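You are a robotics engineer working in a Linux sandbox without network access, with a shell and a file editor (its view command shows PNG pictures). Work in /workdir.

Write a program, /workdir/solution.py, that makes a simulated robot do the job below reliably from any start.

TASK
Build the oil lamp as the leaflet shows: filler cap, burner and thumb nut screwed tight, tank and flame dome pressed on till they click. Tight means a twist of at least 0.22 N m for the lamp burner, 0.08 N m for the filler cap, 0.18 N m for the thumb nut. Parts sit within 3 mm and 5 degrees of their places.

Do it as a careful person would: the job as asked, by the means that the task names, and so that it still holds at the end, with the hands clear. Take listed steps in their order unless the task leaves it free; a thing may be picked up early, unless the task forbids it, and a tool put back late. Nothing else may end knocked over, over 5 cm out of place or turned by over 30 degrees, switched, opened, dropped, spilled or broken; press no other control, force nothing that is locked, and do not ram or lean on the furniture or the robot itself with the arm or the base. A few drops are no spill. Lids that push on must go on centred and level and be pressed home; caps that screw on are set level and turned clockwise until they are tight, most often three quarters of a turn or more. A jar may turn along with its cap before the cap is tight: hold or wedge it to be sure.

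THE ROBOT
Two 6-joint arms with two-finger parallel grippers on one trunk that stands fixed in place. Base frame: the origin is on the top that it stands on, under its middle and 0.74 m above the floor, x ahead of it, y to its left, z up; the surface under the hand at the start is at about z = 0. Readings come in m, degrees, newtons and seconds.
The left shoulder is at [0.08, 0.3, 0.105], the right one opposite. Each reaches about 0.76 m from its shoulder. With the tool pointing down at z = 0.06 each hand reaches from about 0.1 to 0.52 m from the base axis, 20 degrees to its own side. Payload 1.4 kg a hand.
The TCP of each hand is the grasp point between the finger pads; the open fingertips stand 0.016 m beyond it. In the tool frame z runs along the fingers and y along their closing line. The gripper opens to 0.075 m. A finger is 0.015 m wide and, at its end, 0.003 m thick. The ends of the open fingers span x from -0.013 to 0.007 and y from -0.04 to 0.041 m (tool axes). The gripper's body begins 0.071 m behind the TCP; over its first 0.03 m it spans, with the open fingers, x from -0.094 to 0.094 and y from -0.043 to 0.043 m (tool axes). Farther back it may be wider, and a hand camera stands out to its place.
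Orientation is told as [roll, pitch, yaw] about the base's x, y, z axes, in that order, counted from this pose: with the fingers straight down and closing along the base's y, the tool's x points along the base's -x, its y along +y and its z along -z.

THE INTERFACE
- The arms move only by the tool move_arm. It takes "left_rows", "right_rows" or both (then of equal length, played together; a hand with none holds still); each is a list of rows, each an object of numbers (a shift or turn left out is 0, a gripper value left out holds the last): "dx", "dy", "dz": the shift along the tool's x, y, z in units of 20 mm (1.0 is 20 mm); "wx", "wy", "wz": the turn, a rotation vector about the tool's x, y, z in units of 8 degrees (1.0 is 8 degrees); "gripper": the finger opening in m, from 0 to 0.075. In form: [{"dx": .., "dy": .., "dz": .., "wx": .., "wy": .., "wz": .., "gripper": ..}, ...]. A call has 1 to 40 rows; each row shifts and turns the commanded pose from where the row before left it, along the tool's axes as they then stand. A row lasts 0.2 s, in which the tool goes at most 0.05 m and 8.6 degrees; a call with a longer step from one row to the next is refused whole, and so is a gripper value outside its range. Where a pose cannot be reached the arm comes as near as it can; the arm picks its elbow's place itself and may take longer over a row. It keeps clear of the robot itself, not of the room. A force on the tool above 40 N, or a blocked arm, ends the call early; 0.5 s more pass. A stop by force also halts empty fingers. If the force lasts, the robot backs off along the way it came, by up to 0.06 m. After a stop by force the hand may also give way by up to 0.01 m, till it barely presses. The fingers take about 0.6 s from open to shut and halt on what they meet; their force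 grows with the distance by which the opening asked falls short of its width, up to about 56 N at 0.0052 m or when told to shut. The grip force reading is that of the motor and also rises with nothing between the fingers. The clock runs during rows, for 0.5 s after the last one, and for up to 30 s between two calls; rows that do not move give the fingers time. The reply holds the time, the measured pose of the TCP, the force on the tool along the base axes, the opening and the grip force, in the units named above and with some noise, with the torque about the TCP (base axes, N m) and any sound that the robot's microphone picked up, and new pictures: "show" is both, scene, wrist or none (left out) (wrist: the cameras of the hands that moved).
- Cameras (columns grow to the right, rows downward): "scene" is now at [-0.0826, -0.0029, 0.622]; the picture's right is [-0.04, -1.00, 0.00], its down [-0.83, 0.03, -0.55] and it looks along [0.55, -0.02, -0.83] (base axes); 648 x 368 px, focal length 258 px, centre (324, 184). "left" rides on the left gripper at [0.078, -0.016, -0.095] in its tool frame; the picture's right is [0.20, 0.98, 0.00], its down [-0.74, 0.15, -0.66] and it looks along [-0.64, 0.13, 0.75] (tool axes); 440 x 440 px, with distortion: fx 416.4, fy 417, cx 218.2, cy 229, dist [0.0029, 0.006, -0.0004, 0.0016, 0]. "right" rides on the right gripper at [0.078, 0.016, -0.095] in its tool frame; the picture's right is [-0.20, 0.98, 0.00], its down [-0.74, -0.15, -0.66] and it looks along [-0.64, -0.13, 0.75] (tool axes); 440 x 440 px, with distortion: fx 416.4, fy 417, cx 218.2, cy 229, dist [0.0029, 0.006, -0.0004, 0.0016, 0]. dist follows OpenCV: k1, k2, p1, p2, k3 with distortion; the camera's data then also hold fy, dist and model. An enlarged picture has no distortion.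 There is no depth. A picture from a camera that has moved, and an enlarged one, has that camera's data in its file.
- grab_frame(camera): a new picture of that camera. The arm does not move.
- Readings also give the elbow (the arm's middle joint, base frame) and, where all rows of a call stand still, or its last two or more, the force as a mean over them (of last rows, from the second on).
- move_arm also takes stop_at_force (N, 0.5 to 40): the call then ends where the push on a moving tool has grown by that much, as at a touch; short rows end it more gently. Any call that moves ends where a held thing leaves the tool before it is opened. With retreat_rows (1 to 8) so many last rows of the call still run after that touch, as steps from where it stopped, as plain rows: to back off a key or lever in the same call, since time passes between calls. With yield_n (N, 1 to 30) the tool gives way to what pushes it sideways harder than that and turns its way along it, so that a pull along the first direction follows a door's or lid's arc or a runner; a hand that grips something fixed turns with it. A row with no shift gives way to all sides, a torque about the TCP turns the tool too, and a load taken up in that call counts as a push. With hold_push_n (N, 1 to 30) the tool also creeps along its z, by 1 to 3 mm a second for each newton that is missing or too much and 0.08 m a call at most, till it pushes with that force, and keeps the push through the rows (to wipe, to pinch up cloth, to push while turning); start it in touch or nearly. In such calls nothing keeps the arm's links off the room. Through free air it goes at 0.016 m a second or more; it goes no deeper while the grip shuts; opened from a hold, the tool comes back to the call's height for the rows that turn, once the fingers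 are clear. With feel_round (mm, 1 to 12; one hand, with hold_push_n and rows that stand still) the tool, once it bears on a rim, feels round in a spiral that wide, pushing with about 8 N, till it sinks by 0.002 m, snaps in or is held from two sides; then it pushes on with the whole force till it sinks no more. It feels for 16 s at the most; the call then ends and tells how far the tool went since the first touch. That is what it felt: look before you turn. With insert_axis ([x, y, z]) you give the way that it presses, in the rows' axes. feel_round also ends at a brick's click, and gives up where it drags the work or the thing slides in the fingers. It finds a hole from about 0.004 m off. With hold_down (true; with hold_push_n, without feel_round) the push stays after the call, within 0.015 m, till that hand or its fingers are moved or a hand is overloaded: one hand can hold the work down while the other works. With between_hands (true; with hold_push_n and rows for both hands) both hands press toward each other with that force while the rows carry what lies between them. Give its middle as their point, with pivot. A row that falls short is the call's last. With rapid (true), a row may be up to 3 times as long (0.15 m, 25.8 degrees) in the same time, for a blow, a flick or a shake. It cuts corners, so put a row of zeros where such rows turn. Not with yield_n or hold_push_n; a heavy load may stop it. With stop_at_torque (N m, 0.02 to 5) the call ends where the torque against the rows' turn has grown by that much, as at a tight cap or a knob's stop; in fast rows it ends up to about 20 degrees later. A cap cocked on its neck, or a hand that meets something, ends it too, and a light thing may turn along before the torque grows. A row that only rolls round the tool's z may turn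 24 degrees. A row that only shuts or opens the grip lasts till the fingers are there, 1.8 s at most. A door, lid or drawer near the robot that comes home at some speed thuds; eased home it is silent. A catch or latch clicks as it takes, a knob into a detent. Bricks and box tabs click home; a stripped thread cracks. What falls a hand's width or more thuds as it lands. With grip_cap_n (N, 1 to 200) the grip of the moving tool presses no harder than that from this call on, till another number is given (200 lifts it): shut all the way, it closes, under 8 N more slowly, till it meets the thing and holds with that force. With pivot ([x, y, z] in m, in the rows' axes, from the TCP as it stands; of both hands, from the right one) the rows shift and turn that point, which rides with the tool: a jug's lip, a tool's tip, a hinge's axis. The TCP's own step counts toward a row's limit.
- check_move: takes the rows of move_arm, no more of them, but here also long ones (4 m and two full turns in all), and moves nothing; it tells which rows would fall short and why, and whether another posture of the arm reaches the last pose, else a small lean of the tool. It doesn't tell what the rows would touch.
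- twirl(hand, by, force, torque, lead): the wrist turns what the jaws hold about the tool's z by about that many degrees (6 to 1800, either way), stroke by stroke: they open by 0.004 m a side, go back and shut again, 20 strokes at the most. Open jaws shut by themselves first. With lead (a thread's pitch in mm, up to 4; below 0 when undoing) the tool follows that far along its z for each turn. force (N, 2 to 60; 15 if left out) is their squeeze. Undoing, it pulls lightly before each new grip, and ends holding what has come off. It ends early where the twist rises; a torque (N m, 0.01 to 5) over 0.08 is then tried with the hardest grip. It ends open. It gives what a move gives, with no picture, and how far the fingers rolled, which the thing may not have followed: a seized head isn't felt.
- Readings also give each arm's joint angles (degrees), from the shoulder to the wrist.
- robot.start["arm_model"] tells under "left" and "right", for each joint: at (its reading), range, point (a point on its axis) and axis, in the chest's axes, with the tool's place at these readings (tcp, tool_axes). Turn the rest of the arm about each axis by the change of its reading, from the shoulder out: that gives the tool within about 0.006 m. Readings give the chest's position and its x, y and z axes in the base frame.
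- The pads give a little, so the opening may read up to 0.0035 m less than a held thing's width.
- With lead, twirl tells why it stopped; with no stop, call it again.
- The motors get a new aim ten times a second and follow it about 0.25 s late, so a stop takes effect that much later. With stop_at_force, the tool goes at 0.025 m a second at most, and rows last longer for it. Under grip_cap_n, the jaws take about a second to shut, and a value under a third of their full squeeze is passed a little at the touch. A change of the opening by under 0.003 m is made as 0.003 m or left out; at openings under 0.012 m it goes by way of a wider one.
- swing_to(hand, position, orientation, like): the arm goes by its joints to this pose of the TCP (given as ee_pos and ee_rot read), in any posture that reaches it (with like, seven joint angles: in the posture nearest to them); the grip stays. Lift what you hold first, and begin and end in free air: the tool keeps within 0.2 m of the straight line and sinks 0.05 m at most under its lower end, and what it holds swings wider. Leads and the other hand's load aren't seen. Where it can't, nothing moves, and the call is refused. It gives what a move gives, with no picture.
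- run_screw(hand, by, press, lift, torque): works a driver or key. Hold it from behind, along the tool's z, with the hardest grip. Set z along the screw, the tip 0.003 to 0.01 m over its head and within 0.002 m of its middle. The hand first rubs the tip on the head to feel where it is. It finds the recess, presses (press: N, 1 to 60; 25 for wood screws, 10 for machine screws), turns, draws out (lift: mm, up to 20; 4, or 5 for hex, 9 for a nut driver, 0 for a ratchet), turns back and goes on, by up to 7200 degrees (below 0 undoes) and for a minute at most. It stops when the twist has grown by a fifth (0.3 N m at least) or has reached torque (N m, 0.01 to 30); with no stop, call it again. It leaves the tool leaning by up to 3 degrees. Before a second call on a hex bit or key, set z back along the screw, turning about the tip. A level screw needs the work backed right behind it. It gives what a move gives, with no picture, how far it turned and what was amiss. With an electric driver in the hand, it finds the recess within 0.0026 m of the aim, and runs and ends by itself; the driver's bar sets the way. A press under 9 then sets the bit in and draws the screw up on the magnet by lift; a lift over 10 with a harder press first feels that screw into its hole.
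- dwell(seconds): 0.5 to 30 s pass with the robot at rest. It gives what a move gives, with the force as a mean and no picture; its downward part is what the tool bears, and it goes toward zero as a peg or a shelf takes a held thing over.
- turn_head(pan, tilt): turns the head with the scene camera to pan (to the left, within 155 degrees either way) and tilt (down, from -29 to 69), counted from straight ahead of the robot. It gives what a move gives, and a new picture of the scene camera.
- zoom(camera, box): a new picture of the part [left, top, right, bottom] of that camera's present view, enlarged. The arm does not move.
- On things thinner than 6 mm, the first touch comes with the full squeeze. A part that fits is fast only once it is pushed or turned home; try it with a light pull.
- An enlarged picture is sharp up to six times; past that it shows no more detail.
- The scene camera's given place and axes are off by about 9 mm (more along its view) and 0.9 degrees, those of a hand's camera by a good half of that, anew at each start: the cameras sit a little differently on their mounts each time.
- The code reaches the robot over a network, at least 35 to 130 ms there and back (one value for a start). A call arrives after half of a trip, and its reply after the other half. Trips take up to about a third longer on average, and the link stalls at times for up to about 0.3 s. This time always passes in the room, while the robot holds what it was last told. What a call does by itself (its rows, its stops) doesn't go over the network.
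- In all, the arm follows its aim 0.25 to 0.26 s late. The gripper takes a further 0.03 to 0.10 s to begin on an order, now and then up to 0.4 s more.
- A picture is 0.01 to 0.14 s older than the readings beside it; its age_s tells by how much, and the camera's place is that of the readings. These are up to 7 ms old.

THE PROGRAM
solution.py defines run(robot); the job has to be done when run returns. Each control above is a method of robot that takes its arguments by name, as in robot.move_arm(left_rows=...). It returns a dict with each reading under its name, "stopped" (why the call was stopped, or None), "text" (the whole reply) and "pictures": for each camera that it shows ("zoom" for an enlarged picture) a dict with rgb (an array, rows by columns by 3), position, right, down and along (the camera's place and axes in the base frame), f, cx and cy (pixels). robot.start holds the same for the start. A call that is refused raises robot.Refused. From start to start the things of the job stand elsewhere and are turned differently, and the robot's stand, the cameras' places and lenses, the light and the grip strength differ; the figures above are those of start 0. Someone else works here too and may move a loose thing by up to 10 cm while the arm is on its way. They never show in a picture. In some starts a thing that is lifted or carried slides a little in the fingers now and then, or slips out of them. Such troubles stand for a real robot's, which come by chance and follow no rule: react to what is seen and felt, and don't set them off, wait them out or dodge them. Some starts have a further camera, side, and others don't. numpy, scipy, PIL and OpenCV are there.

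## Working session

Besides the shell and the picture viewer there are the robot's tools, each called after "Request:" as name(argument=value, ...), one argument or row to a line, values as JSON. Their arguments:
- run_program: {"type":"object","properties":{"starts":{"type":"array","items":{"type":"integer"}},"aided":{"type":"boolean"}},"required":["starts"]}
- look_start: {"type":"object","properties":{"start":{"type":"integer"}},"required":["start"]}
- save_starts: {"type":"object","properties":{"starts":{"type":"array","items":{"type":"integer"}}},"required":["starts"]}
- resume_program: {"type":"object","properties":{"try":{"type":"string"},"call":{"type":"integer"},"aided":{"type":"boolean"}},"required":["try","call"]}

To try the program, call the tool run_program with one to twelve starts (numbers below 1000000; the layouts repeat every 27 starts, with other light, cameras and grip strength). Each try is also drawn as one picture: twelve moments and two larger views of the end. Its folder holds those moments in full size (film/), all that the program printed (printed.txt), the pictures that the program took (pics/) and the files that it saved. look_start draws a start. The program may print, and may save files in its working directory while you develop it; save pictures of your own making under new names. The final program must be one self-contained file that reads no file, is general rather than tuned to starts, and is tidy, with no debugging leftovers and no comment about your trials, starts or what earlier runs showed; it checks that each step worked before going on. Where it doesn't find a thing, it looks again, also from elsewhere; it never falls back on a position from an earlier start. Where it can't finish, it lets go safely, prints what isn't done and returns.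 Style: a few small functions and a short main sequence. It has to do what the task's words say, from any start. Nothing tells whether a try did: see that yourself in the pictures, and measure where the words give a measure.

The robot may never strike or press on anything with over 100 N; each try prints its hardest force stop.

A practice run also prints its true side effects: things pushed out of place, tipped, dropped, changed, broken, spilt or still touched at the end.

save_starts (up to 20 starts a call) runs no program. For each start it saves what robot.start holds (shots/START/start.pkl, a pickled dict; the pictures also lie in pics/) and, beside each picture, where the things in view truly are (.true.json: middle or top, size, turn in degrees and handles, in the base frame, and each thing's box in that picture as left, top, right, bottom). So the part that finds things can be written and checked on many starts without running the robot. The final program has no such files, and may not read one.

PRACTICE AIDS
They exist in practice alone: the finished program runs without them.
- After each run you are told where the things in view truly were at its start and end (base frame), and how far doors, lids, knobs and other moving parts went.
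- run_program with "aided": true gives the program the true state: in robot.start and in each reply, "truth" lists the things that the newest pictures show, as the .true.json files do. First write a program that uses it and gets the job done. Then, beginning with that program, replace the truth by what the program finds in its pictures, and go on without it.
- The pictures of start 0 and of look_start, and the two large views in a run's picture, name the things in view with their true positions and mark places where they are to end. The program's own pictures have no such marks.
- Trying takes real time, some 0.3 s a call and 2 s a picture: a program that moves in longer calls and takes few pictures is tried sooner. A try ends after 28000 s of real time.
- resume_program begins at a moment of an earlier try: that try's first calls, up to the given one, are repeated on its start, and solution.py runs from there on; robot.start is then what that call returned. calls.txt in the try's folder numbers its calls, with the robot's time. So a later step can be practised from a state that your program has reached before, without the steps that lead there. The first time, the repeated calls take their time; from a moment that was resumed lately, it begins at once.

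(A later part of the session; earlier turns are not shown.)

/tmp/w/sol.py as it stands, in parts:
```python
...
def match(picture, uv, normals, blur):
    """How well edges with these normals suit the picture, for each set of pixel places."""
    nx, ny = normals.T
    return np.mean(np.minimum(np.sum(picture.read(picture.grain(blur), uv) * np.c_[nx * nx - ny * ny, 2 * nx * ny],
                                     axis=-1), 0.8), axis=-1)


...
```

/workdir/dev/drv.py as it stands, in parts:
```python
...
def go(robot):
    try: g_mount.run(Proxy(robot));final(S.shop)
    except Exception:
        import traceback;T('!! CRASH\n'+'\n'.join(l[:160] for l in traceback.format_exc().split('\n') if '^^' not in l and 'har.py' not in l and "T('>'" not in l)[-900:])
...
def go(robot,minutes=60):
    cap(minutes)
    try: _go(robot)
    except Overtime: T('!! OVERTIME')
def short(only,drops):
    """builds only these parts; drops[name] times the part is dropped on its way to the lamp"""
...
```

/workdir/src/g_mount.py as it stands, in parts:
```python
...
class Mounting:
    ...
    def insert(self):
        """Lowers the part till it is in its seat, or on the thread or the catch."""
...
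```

View /workdir/runs/041_start129/film.png

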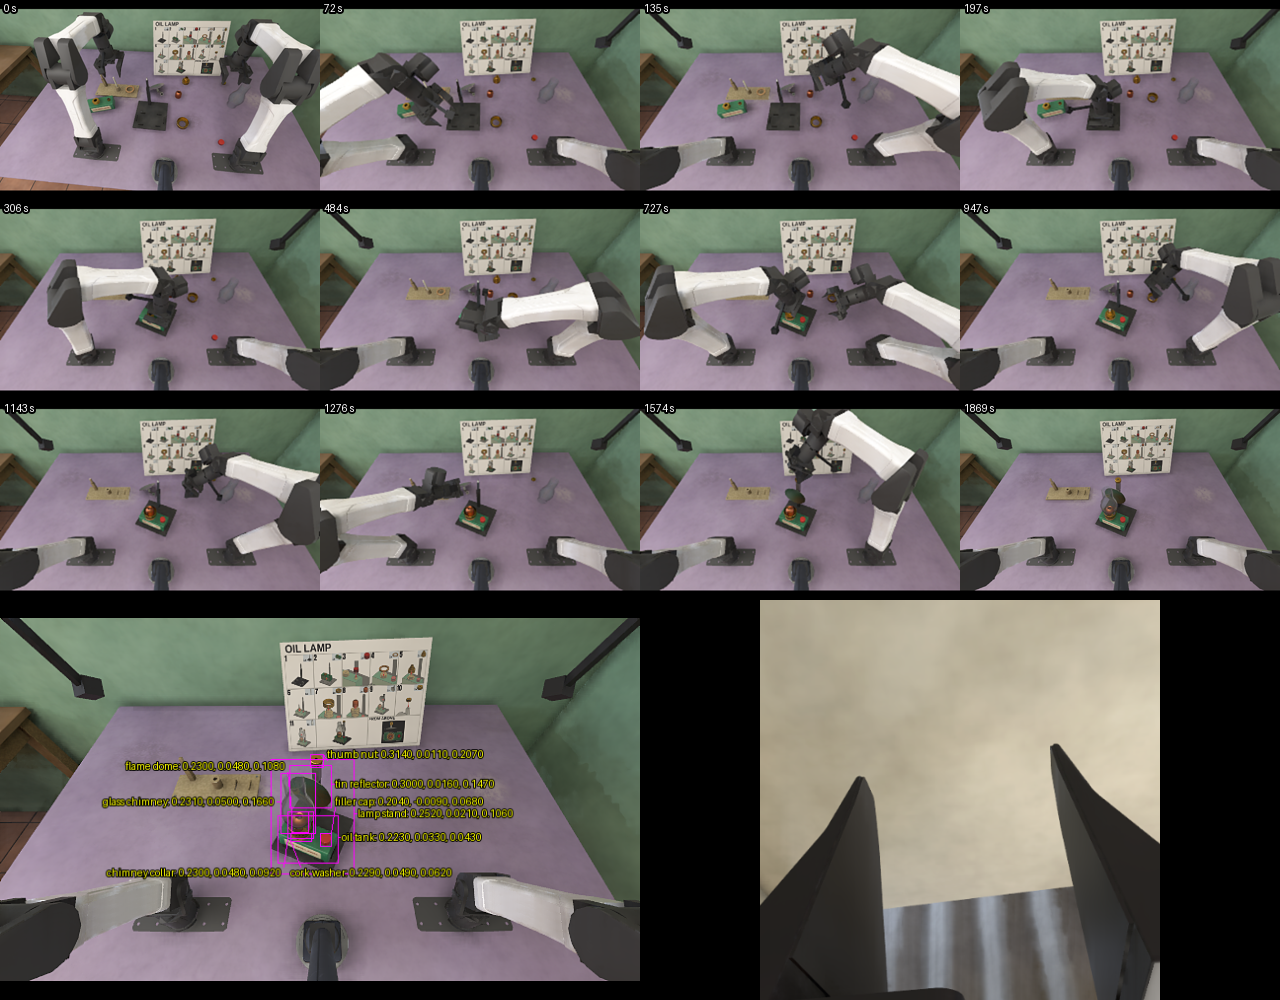

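View /workdir/runs/041_start137/film.png

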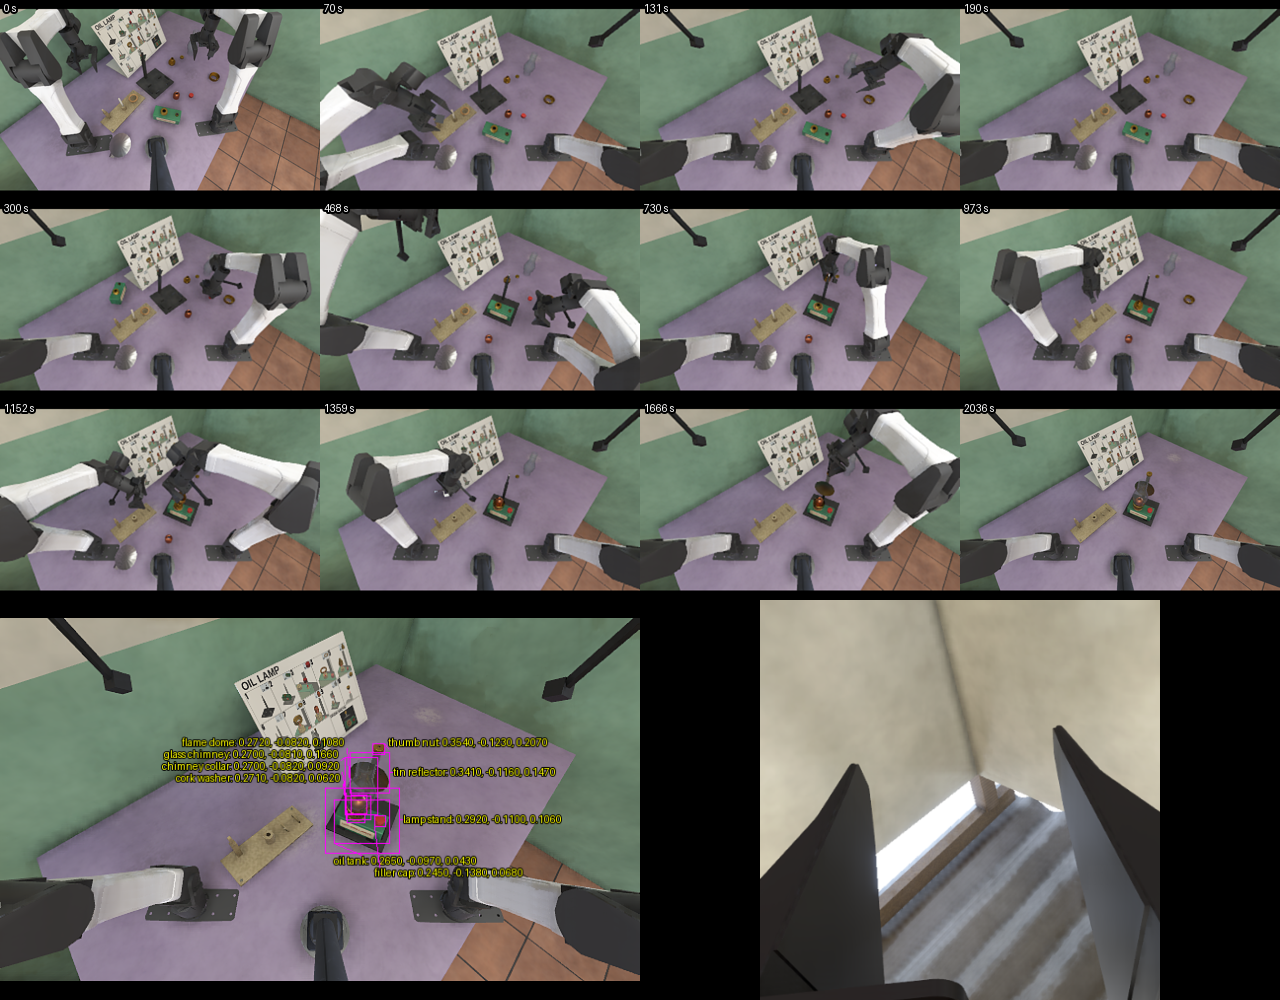

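```bash
cd /workdir && for s in 133 137 138; do ls runs/041_start$s/pics | wc -l; ls runs/041_start$s/pics | grep png | sed -n '1,3p;$p' | tr '\n' ' '; echo; done; grep -n -i "stop\|heard\|click\|thud" runs/041_start138/calls.txt | head -40 | cut -c1-200; sed -n 1,200p src/b_things.py | grep -n "STEPS" -A16 | head -40
```

```text
746
000_left.png 000_right.png 000_scene.png 999_zoom.png 
720
000_left.png 000_right.png 000_scene.png 999_zoom.png 
702
000_left.png 000_right.png 000_scene.png 999_zoom.png 
7:STEPS = {  # the seat on the host; heights over it where the part is clear, enters and is caught; side play;
8-    # the height and the radius to be watched (all in mm); the twist that makes it tight (N m)
9-    "tank": Step("stand", (0, -32, 10), 30, 14, 9, 1.0, 14, 130, 0),
10-    "cap": Step("tank", (46, 0, 50), 25, 10, 6.5, 0.8, 10, 45, 0.08),
11-    "washer": Step("tank", (-16, 0, 50), 30, 16, 2.5, 1.0, 16, 55, 0),
12-    "burner": Step("tank", (-16, 0, 53.5), 28, 12.5, 8, 0.8, 12, 55, 0.22),
13-    "wick": Step("burner", (0, 0, -49.7), 106, 94, 7, 1.0, 94, 45, 0),
14-    "collar": Step("burner", (0, 0, 18), 46, 6, 2, 0.45, 6, 60, 0),
15-    "dome": Step("burner", (0, 0, 24), 40, 10, 7, 0.6, 10, 50, 0),
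16-    "reflector": Step("stand", (-16, 61, 151), 72, 60, 2.5, 0.6, 60, 90, 0),
17-    "nut": Step("stand", (-16, 61, 199), 26, 12, 9, 0.6, 0, 55, 0.18),
18-    "chimney": Step("collar", (0, 0, 4), 52, 16, 3, 1.0, 45, 95, 0),
19-}
20-TABLE_TINT = np.array([0.12, -0.13, 4.95])
21-COLOURS = {  # ranges of log red/green, log green/blue and log brightness, relative to the table's
22-    "black": ((-0.15, -0.06), (0.1, 0.22), (-1.5, -0.55)),
23-    "green": ((-1.0, -0.5), (0.25, 0.6), (-1.0, 0.0)),
```

View /workdir/runs/041_start138/film.png

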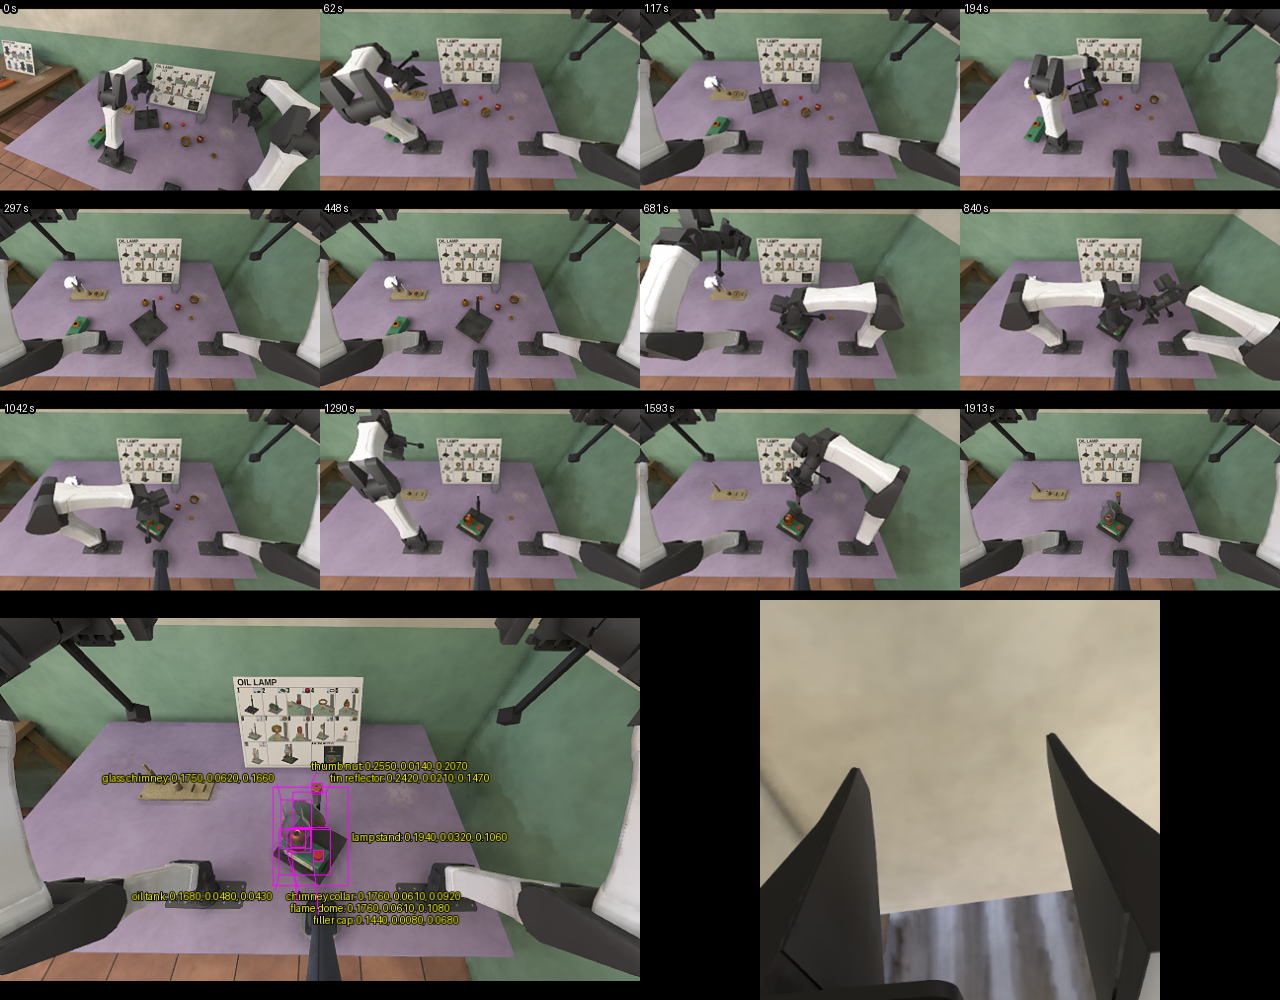

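View /workdir/runs/041_start133/film.png

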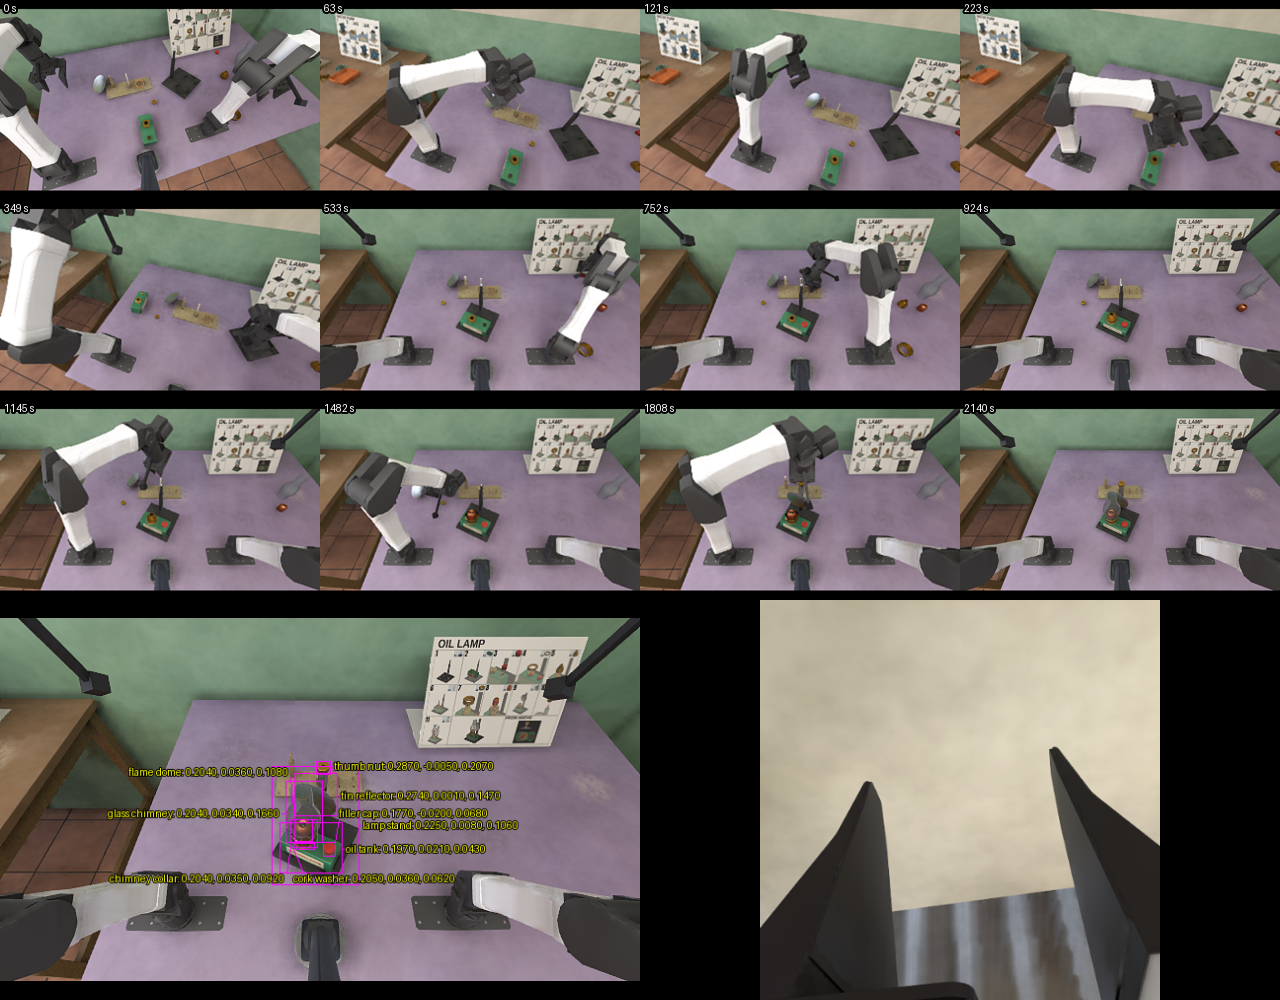

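```bash
cd /workdir && cat > /tmp/w/sheet.py <<'EOF'
import sys,re,glob,os
from PIL import Image, ImageDraw
def sheet(run,t0,t1,out,n=24,cols=8,size=200):
    calls=[l.split() for l in open(f'runs/{run}/calls.txt') if re.match(r'\d+ ',l)]
    items=[]
    for c in calls:
        t=float(c[1])
        if t0<=t<=t1:
            for f in glob.glob(f'runs/{run}/pics/{int(c[0]):03d}_*.png'):
                items.append((c[0],t,f))
    ims=[]
    for c,t,f in items:
        im=Image.open(f)
        if im.width==im.height: ims.append((c,t,im))
    ims=ims[::max(len(ims)//n,1)][:n+cols]
    rows=(len(ims)+cols-1)//cols
    S=Image.new('RGB',(cols*size,rows*size))
    for i,(c,t,im) in enumerate(ims):
        im=im.convert('RGB').resize((size,size)); ImageDraw.Draw(im).text((2,2),f'{c} {t:.0f}s',fill='yellow')
        S.paste(im,(i%cols*size,i//cols*size))
    S.save(out); print(len(items),len(ims))
if __name__=='__main__':
    a=sys.argv; sheet(a[1],float(a[2]),float(a[3]),a[4],*map(int,a[5:]))
EOF
python3 /tmp/w/sheet.py 041_start138 1040 1230 /tmp/w/a138.png 16; python3 /tmp/w/sheet.py 041_start137 1080 1280 /tmp/w/a137.png 16; python3 /tmp/w/sheet.py 041_start133 1180 1420 /tmp/w/a133.png 16
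python3 - <<'EOF'
from PIL import Image
ims=[Image.open(f'/tmp/w/a{s}.png') for s in (133,137,138)]
S=Image.new('RGB',(ims[0].width,sum(i.height+10 for i in ims)),'white');y=0
for i in ims: S.paste(i,(0,y)); y+=i.height+10
S.save('/tmp/w/wicks.png');print(S.size)
EOF
awk '$2>200 && $2<560' runs/041_start138/calls.txt | grep -v "zoom\|check_move" | awk '{printf "%s:%s:%s ", $1,$2,substr($4,1,4)}'
```

```text
34 17
49 17
51 17
(1600, 1830)
107:209.9:move 108:210.7:move 109:211.7:move 110:213.5:move 112:214.7:move 113:215.4:move 114:218.1:move 115:218.8:move 116:219.6:move 118:223.7:move 119:226.4:move 120:227.5:turn 131:241.0:move 132:243.2:move 135:256.9:move 136:259.1:move 138:260.6:move 140:264.9:move 141:267.3:move 143:269.4:move 145:271.0:move 146:272.7:move 147:273.9:move 148:274.9:move 149:278.9:move 150:279.7:move 151:280.6:move 152:282.4:move 154:283.6:move 155:284.4:move 156:286.9:move 157:287.7:move 158:288.5:move 160:293.2:move 161:295.8:move 162:296.9:turn 173:308.3:move 174:310.5:move 177:323.3:move 178:325.5:move 182:327.1:move 184:334.2:move 185:337.0:move 187:338.8:move 189:340.6:move 190:341.8:move 191:343.5:move 192:344.8:move 193:346.0:move 194:347.2:move 195:348.6:move 196:353.4:move 197:354.2:move 198:355.0:move 199:356.8:move 201:357.9:move 202:358.6:move 203:361.2:move 204:362.0:move 205:362.8:move 207:368.7:move 208:370.9:move 209:372.0:turn 220:382.9:move 221:385.1:move 224:396.6:move 225:398.8:move 228:400.7:move 230:408.2:move 231:410.8:move 233:412.9:move 235:414.4:move 236:416.2:move 237:417.3:move 238:418.5:move 239:419.7:move 240:421.2:move 241:426.8:move 242:427.6:move 243:428.4:move 244:430.2:move 246:431.2:move 247:432.0:move 248:434.2:move 249:435.0:move 250:435.8:move 252:444.6:move 253:446.7:move 254:447.8:turn 265:457.9:move 266:460.1:move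 269:471.9:move 270:474.3:move 274:476.3:move 276:482.1:move 277:484.7:move 279:486.8:move 281:488.4:move 282:490.2:move 283:491.4:move 284:492.5:move 285:494.0:move 286:499.4:move 287:500.2:move 288:502.0:move 289:503.8:move 291:504.9:move 292:505.7:move 293:506.5:move 294:507.3:move 295:509.9:move 297:515.3:move 298:517.5:move 299:518.5:turn 310:529.9:move 311:532.6:move 314:538.7:move 315:541.5:move 316:542.6:turn 326:549.4:move 328:555.8:move 329:558.4:move 
```

View /tmp/w/wicks.png

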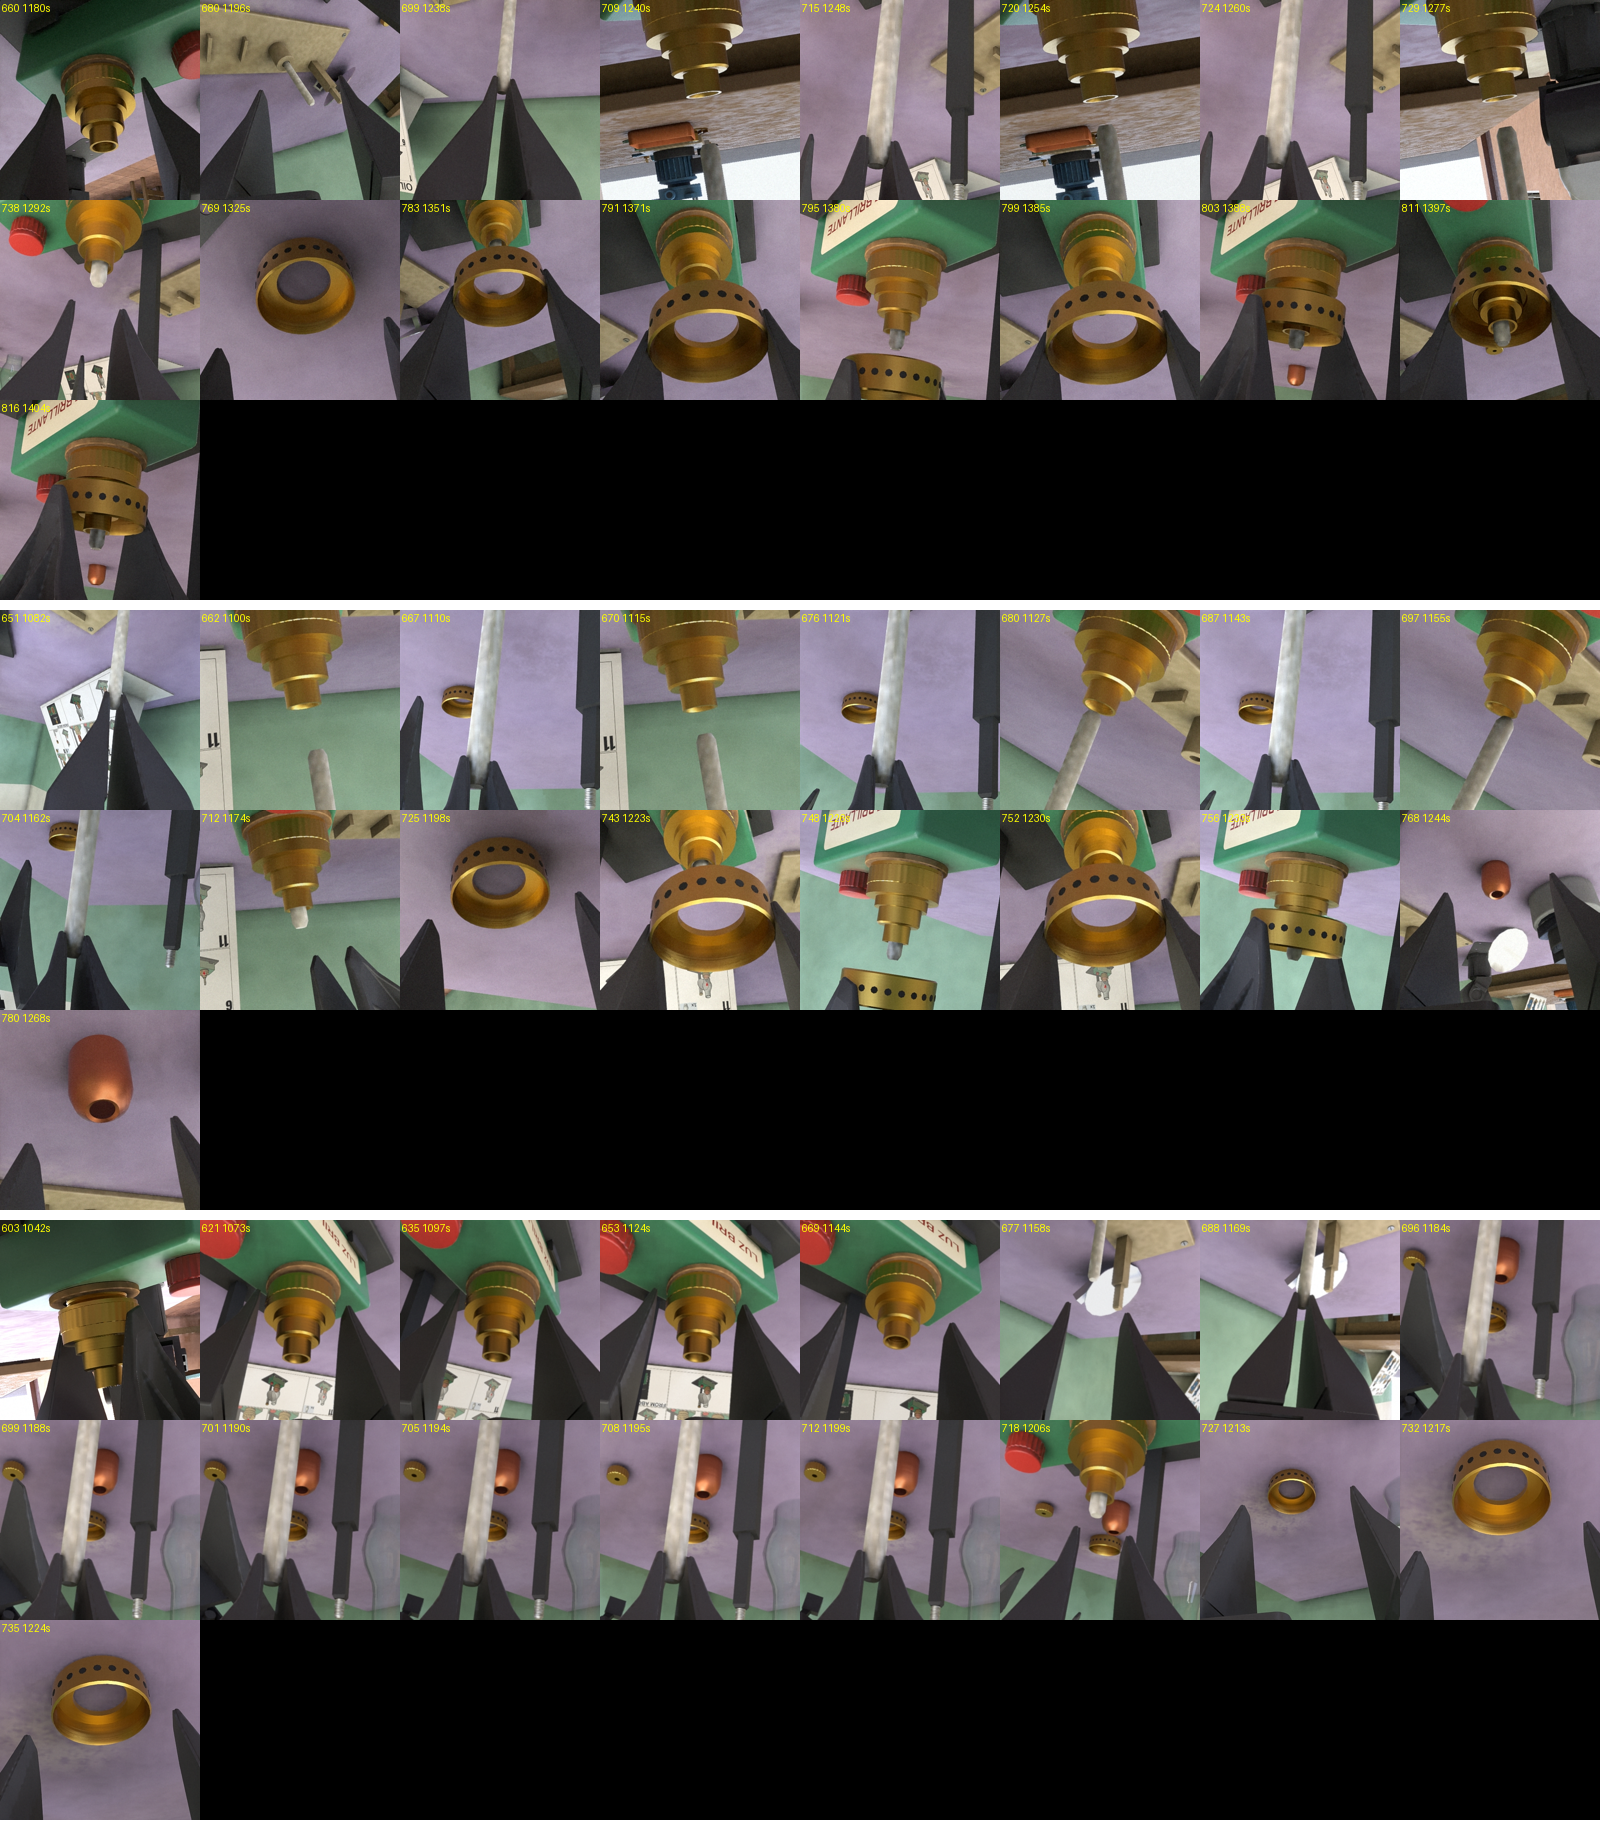

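```bash
cd /workdir && cat dev/driver.py; cat dev/sum.sh; ls runs/041_start138/film
```

```text
import sys; sys.path.insert(0,'/workdir/dev')
from drv import *
def run(robot):
    go(robot)
#!/bin/bash
# summary of a batch
for d in /workdir/runs/$1_start*; do echo "--- ${d##*/}: $(grep '^== built' $d/trace.txt | awk '{printf "%s%s %s ", $3, ($4=="True"?"":"(NO)"), $5}')"; grep '^!!\|^== final\|^back\|Error' $d/trace.txt | uniq -c | cut -c5-200; done
00_0s.png
01_62s.png
02_117s.png
03_194s.png
04_297s.png
05_448s.png
06_681s.png
07_840s.png
08_1042s.png
09_1290s.png
10_1593s.png
11_1913s.png
```

```bash
cd /workdir && cat dev/drv.py
```

```text
from har import *
def final(shop):
    o=[]
    for n in STEPS:
        t=shop.things[n]
        if t.known() and t.mounted: o.append('%s %.1f/%.1f/%.1f'%(n,*off_seat(shop,t)))
    T('== final',' '.join(o))
_build=g_mount.build
def build(shop,part):
    S.part=part.name+':'
    if part.name=='tank': calib(shop);T(report(shop));checkpoint(shop,'ready')
    r=_build(shop,part);T('== built',part.name,r,'t%.0f real %.0f cpu %.0f'%(S.sim,time.time()-S.t0,time.process_time()));S.shop=shop
    return r
g_mount.build=build
def go(robot):
    try: g_mount.run(Proxy(robot));final(S.shop)
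    except Exception:
        import traceback;T('!! CRASH\n'+'\n'.join(l[:160] for l in traceback.format_exc().split('\n') if '^^' not in l and 'har.py' not in l and "T('>'" not in l)[-900:])
def twist_probe(n):
    f=Screwing.tighten
    def g(sc):
        f(sc);arm=sc.arm;s0=sc.spin();A=arm.aim;ax=shift(*(arm.aim@inverse(sc.grasp))[:3,3]);o=[]
        for k in range(1,n):
            r=arm.play([ax@turn(2,-1.5*k)@inverse(ax)@A]*4);o.append('%.1f:%.1f/%.2f'%(1.5*k,wrapped(s0-sc.spin()),r[arm.name+'_torque'][2])+extra(r))
        T('== TW',sc.part.name,*o);arm.relax()
    Screwing.tighten=g
def inject(share=0.4,names=None):
    import random
    rng=random.Random(os.getcwd());pending={n for n in STEPS if (n in names if names else rng.random()<share)};T('== drops',sorted(pending))
    f=Arm.go_along
    def g(arm,path):
        if arm.load and arm.load.name in pending and len(path)>4:
            pending.discard(arm.load.name);arm.move(path[:rng.randint(2,len(path))]);p=arm.world.pose(arm.load)
            T('!! injected at',p[:3,3]*1e3,'lean %.0f'%lean(p));arm.grip(min(arm.gap+0.02,OPEN));arm.play([arm.aim]*3);arm.grip(0,30)
            raise Trouble('dropped')
        f(arm,path)
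    Arm.go_along=g
class Overtime(BaseException): pass
def cap(minutes):
    f=Proxy.__getattr__
    def g(s,name):
        if time.time()-S.t0>60*minutes and not name.startswith('__') and name!='r': raise Overtime()
        return f(s,name)
    Proxy.__getattr__=g
_go=go
def go(robot,minutes=60):
    cap(minutes)
    try: _go(robot)
    except Overtime: T('!! OVERTIME')
def short(only,drops):
    """builds only these parts; drops[name] times the part is dropped on its way to the lamp"""
    import random
    rng=random.Random(os.getcwd());b=g_mount.build;g_mount.build=lambda shop,p:b(shop,p) if p.name in only else True
    f,ap=Arm.go_along,Mounting.approach;S.carry=False
    def approach(job):
        S.carry=True
        try: ap(job)
        finally: S.carry=False
    def g(arm,path):
        if S.carry and arm.load and drops.get(arm.load.name,0)>0 and len(path)>4:
            drops[arm.load.name]-=1;arm.move(path[:rng.randint(2,len(path))]);p=arm.world.pose(arm.load)
            T('!! injected at',p[:3,3]*1e3,'lean %.0f'%lean(p));arm.grip(min(arm.gap+0.02,OPEN));arm.play([arm.aim]*3);arm.grip(0,30)
            raise Trouble('dropped')
        f(arm,path)
    Arm.go_along,Mounting.approach=g,approach
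_over2=Shop.turned_over
def turned_over(s,cam,th):
    r=_over2(s,cam,th)
    if th.handled and th.name in SQUAT: tr=S.truth.get(TN[th.name]) or {};T('  over?',th.name,r,'L%.0f'%lean(s.world.pose(th)),'true tilt',tr.get('tilt'))
    return r
Shop.turned_over=turned_over
```

View /workdir/runs/041_start138/film/05_448s.png

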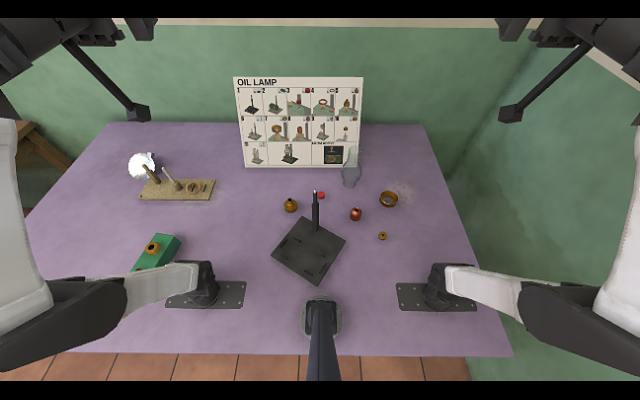

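```bash
cd /workdir && cat > solution.py <<'EOF'
import sys; sys.path.insert(0,'/workdir/dev')
from drv import *
def run(robot):
    short(("tank",), {})
    go(robot, 12)
EOF
sed -n 1,200p dev/har.py | cut -c1-220 | head -120
```

```text
"""dev harness: tracing, checkpoints"""
import sys,time,pickle,os,glob,re
sys.path[:0]=['/workdir/src','/workdir/dev']
import importlib
import f_job,e_shop,d_arm,c_vision
from f_job import *
try:
    import g_mount
    from g_mount import *
except ImportError: pass
from PIL import Image
np.set_printoptions(precision=1,suppress=True,linewidth=200)
TN={'leaflet':'leaflet','stand':'lamp stand','tank':'oil tank','rack':'lamp wick','reflector':'tin reflector','cap':'filler cap','washer':'cork washer','burner':'lamp burner','wick':'lamp wick','collar':'chimney collar',
class S: n=0;f=None;shop=None;truth={};t0=time.time();pics=0;last=None;sim=0;save=True;raw=False
def T(*a):
    if S.f is None: S.f=open('trace.txt','a',buffering=1)
    print(*a,file=S.f)
def extra(r):
    return re.sub(r'stops so far[^|]*|; the commanded pose (is )?now[^|]*| \((left|right) hand\)|the force on the tool changed by as much as was asked','',' | '.join(l for l in r['text'].split('\n') if l.strip() and not 
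class Proxy:
    def __init__(s,robot): s.r=robot;s.start=robot.start;s.Refused=robot.Refused
    def __getattr__(s,name):
        if name.startswith('__') or name=='r': raise AttributeError(name)
        def f(**kw):
            r=getattr(s.r,name)(**kw);S.n+=1;S.last=r
            for t in r.get('truth',[]) or []: S.truth[t['name']]=t
            if name in('zoom','check_move'): return r
            h='left' if 'left_rows' in kw or kw.get('hand')=='left' else 'right';rows=kw.get(h+'_rows',[]);S.sim=r.get('time',0)
            o={k:(np.round(v,3).tolist() if not isinstance(v,(bool,str)) else v) for k,v in kw.items() if not k.endswith('rows')}
            T('#%d t%.0f %s %s n%d'%(S.n,S.sim,name.replace('move_arm',''),h[0].upper(),len(rows)),o or '','p',np.array(r[h+'_ee_pos'])*1e3,'F',np.array(r.get(h+'_mean force',r[h+'_wrist_force'])),'M',np.round(r[h+'_torq
            return r
        return f
def draw(w,pic,things,rgb,k=1):
    im=np.asarray(rgb).astype(np.uint8).copy()
    for t,ok in things:
        if not t.known(): continue
        P,n=w.edge_points(pic,t,160);uv=pic.pixels(carry(w.seen_from(pic.camera,t),P))
        for u in np.round(uv).astype(int): im[u[1]-1:u[1]+1,u[0]-1:u[0]+1]=(0,255,255) if ok else (255,0,0)
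    return im
_zoom=Shop.zoom
def zoom(s,*a):
    d=_zoom(s,*a);S.data=d;return d
Shop.zoom=zoom
_fit=Shop.fit;FITS=[]
def fit(s,pic,th,*a):
    S.pic=pic;b=s.world.seen_from(pic.camera,th);q=_fit(s,pic,th,*a);a=s.world.seen_from(pic.camera,th)
    if q: FITS.append((th,'%s %.2f/%.1f'%(th.name.split()[-1],q,1e3*length(carry(a,th.mesh.centre)-carry(b,th.mesh.centre)))))
    return q
Shop.fit=fit
_look=Shop.look
def look(s,cam,point,radius,things=()):
    FITS.clear()
    if S.raw: pre=pickle.dumps(s.world)
    seen=_look(s,cam,point,radius,things);pic=S.pic;miss=[t for t in things if t not in seen]
    T('  #%d look %s:'%(S.n,cam.name[0].upper()),', '.join(f for _,f in FITS),'MISS '+' '.join(t.name for t in miss) if miss else '')
    if S.save: Image.fromarray(draw(s.world,pic,[(t,1) for t in seen]+[(t,0) for t in miss],S.data['rgb'])).save('v%03d.jpg'%S.n,quality=88)
    if S.raw or (miss and things and things[-1] in miss): pickle.dump((pre if S.raw else pickle.dumps(s.world),cam.name,S.data,[t.name for t in things]),open('raw%03d.pkl'%S.n,'wb'))
    return seen
Shop.look=look
_survey=Shop.survey;_over=Shop.overview
def overview(s,*a,**k):
    S.ov=_over(s,*a,**k);return S.ov
Shop.overview=overview
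def survey(s,*a,**k):
    try: return _survey(s,*a,**k)
    finally:
        S.pic=None
        if getattr(S,'ov',None) is not None:
            Image.fromarray(draw(s.world,S.ov,[(t,1) for t in s.things.values()],S.ov.rgb)).save('v%03d_survey.jpg'%S.n,quality=85);S.ov=None
        T('  survey',report(s))
Shop.survey=survey
_find=Shop.find
def find(s,pic,th,*a,**k):
    t=time.time();r=_find(s,pic,th,*a,**k);FINDS.append(th.name)
    S.pic=None
    if not r or S.n>23 or time.time()-t>6: T('  find',th.name,r,'%.1fs'%(time.time()-t))
    return r
Shop.find=find
def report(s,only=None):
    o=[]
    for n,t in s.things.items():
        if only and n not in only or t.mounted: continue
        if not t.known(): o.append(n+' ?');continue
        P=s.world.pose(t);c=carry(P,t.mesh.centre);tr=S.truth.get(TN[n])
        o.append('%s %s'%(n,np.round((c-(tr['centre'] if tr and n not in('rack','leaflet') else 0))*1e3).astype(int).tolist())+(' L%d'%lean(P) if lean(P)>3 else ''))
    return '; '.join(o).replace(', ',',')
def traced(mod,name,show=lambda *a,**k:''):
    f=getattr(mod,name)
    def g(*a,**k):
        T('>',name,*[x.name for x in a if hasattr(x,'name')],*[ch(x) for x in a if isinstance(x,Choice)],'(real %.0fs)'%(time.time()-S.t0));return f(*a,**k)
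    for m in (f_job,sys.modules.get('g_mount'),sys.modules[__name__]):
        if m and hasattr(m,name): setattr(m,name,g)
for n in('take','lay_down','let_go','slide_on','set_aside'): traced(f_job,n)
for n in('mount','recover','recheck'): traced(g_mount,n)
traced(f_job,'unload');traced(g_mount,'make_room')
def gprint(*a):
    T('!!',getattr(S,'part',''),*a)
    if a and isinstance(a[0],Exception) and not isinstance(a[0],Trouble):
        import traceback;T('!! Error\n'+'\n'.join(l[:160] for l in traceback.format_exc().split('\n') if '^^' not in l and 'har.py' not in l and "T('>'" not in l)[-900:])
g_mount.print=gprint
_bear=Shop.take_bearings
def take_bearings(s,pic):
    x=s.world.x;data=S.data;ok=_bear(s,pic);w=s.world;sv=w.x,w.P;FITS.clear()
    seen=[(t,s.fit(pic,t)) for t in s.things.values() if t.known() and t.name!='leaflet'];w.x,w.P=sv
    T('  #%d bearings'%S.n,pic.camera.name,ok,', '.join(f for _,f in FITS))
    pic.camera.name=='scene' or Image.fromarray(draw(w,pic,seen,data['rgb'])).save('v%03d.jpg'%S.n,quality=88)
    if S.raw: pickle.dump((pickle.dumps(w),pic.camera.name,data,[]),open('raw%03d.pkl'%S.n,'wb'))
    return ok
Shop.take_bearings=take_bearings
_follow=Arm.follow
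def follow(s,path,*a,**k):
    q0=s.hand.q;r=_follow(s,path,*a,**k)
    if S.joints: T('     dq',np.round(s.readings(path[-1])-q0,2).tolist(),'err',np.round(s.hand.q-s.readings(path[-1]),2).tolist(),s.way.astype(int).tolist())
    return r
Arm.follow=follow;S.joints=False
def rel(job):
    X=inverse(job.shop.seat_of(job.part))@job.world.pose(job.part);w=job.world
    tr=S.truth.get(TN[job.part.name]);th=S.truth.get(TN[job.host.name])
    e=''
    if tr and th and job.host.name!='stand':
```

Request:
run_program(
  starts=[138],
  aided=true,
)

```text
start 138: the program ran to its end; ended at 517 s after 296 calls; force stops 0; side effects: none; picture: runs/042_start138/film.png
truly, at the start (base frame, m): lamp stand middle [0.357, 0.254, 0.106], turned 114.0 degrees; cork washer middle [0.404, 0.442, 0.016], turned -88.0 degrees; chimney collar middle [0.267, -0.03, 0.01], turned -67.0 degrees; glass chimney middle [0.442, -0.1, 0.08], turned 166.0 degrees; oil tank middle [0.146, 0.455, 0.033], turned 170.0 degrees; lamp burner middle [0.336, 0.101, 0.022], turned 170.0 degrees; flame dome middle [0.304, -0.109, 0.02], turned 120.0 degrees; filler cap middle [0.383, 0.001, 0.008], turned -126.0 degrees; thumb nut middle [0.231, -0.185, 0.007], turned -46.0 degrees; leaflet middle [0.612, 0.079, 0.133], turned -89.0 degrees
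truly, at the end (base frame, m): lamp stand middle [0.206, 0.027, 0.106], turned -122.0 degrees; cork washer middle [0.404, 0.442, 0.016], turned -88.0 degrees; lamp wick middle [0.405, 0.495, 0.06], turned -90.0 degrees; chimney collar middle [0.369, -0.225, 0.01], turned -23.0 degrees; glass chimney middle [0.442, -0.1, 0.08], turned 166.0 degrees; tin reflector middle [0.5, 0.645, 0.016], turned -97.0 degrees; oil tank middle [0.146, 0.455, 0.033], turned 170.0 degrees; lamp burner middle [0.336, 0.101, 0.022], turned 170.0 degrees; flame dome middle [0.304, -0.109, 0.02], turned 120.0 degrees; thumb nut middle [0.231, -0.185, 0.007], turned -46.0 degrees
```

```bash
cd /workdir && cp bak/solution_041.py solution.py && grep -n "^>\|^!!\|^==\|stopped\|reach\|leant\|short" runs/042_start138/trace.txt | cut -c1-420
```

```text
57:== checkpoint ready call 58
60:> set_aside collar (real 175s)
61:> take collar right w58 f4 t15 a0 (real 176s)
78:> lay_down right (real 211s)
84:#86 t173  R n7 {'stop_at_force': 8} p [ 370.6 -227.5   19.6] F [-0.4 -0.6  8.4] M [0.08, -0.04, 0.02] g56.6/45 stopped in row 7: 
86:> let_go right (real 235s)
95:> slide_on (real 256s)
96:> take stand left w66 f3 t0 a0 (real 256s)
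108:#110 t220  L n40 {'stop_at_force': 25} p [204.2 151.4  35.7] F [ 0.6  1.2 -7.9] M [-0.35, 0.18, 0.03] g67.9/51 stopped in row 39: 
110:> let_go left (real 300s)
114:!! tank: the stand did not slide all the way
115:> recover (real 304s)
131:> slide_on (real 352s)
136:> take stand left w66 f3 t0 a0 (real 366s)
147:#153 t283  L n25 {'stop_at_force': 25} p [191.4 131.   36.3] F [-2.3  1.3 -1. ] M [-0.6, -0.58, 0.28] g67.9/51 stopped in row 15: 
149:> let_go left (real 393s)
153:!! tank: the stand did not slide all the way
154:> recover (real 396s)
170:> slide_on (real 442s)
174:> take stand left w66 f0 t5 a0 (real 460s)
185:#195 t353  L n25 {'stop_at_force': 25} p [136.2  47.8  36.5] F [-3.8 -1.4  0.2] M [-0.4, -1.03, 0.09] g67.6/51 stopped in row 16: 
187:> let_go left (real 498s)
191:!! tank: the stand did not slide all the way
192:> recover (real 501s)
208:> slide_on (real 545s)
214:> take stand left w66 f3 t0 a0 (real 562s)
225:#239 t422  L n25 {'stop_at_force': 25} p [184.5 105.2  38.8] F [-2.   3.2  2.8] M [-0.71, -0.97, 0.1] g67.6/51 stopped in row 19: 
227:> let_go left (real 591s)
231:!! tank: the stand did not slide all the way
232:> recover (real 595s)
248:> slide_on (real 642s)
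256:> take stand left w66 f2 t-5 a0 (real 659s)
271:> let_go left (real 696s)
282:!! OVERTIME
```

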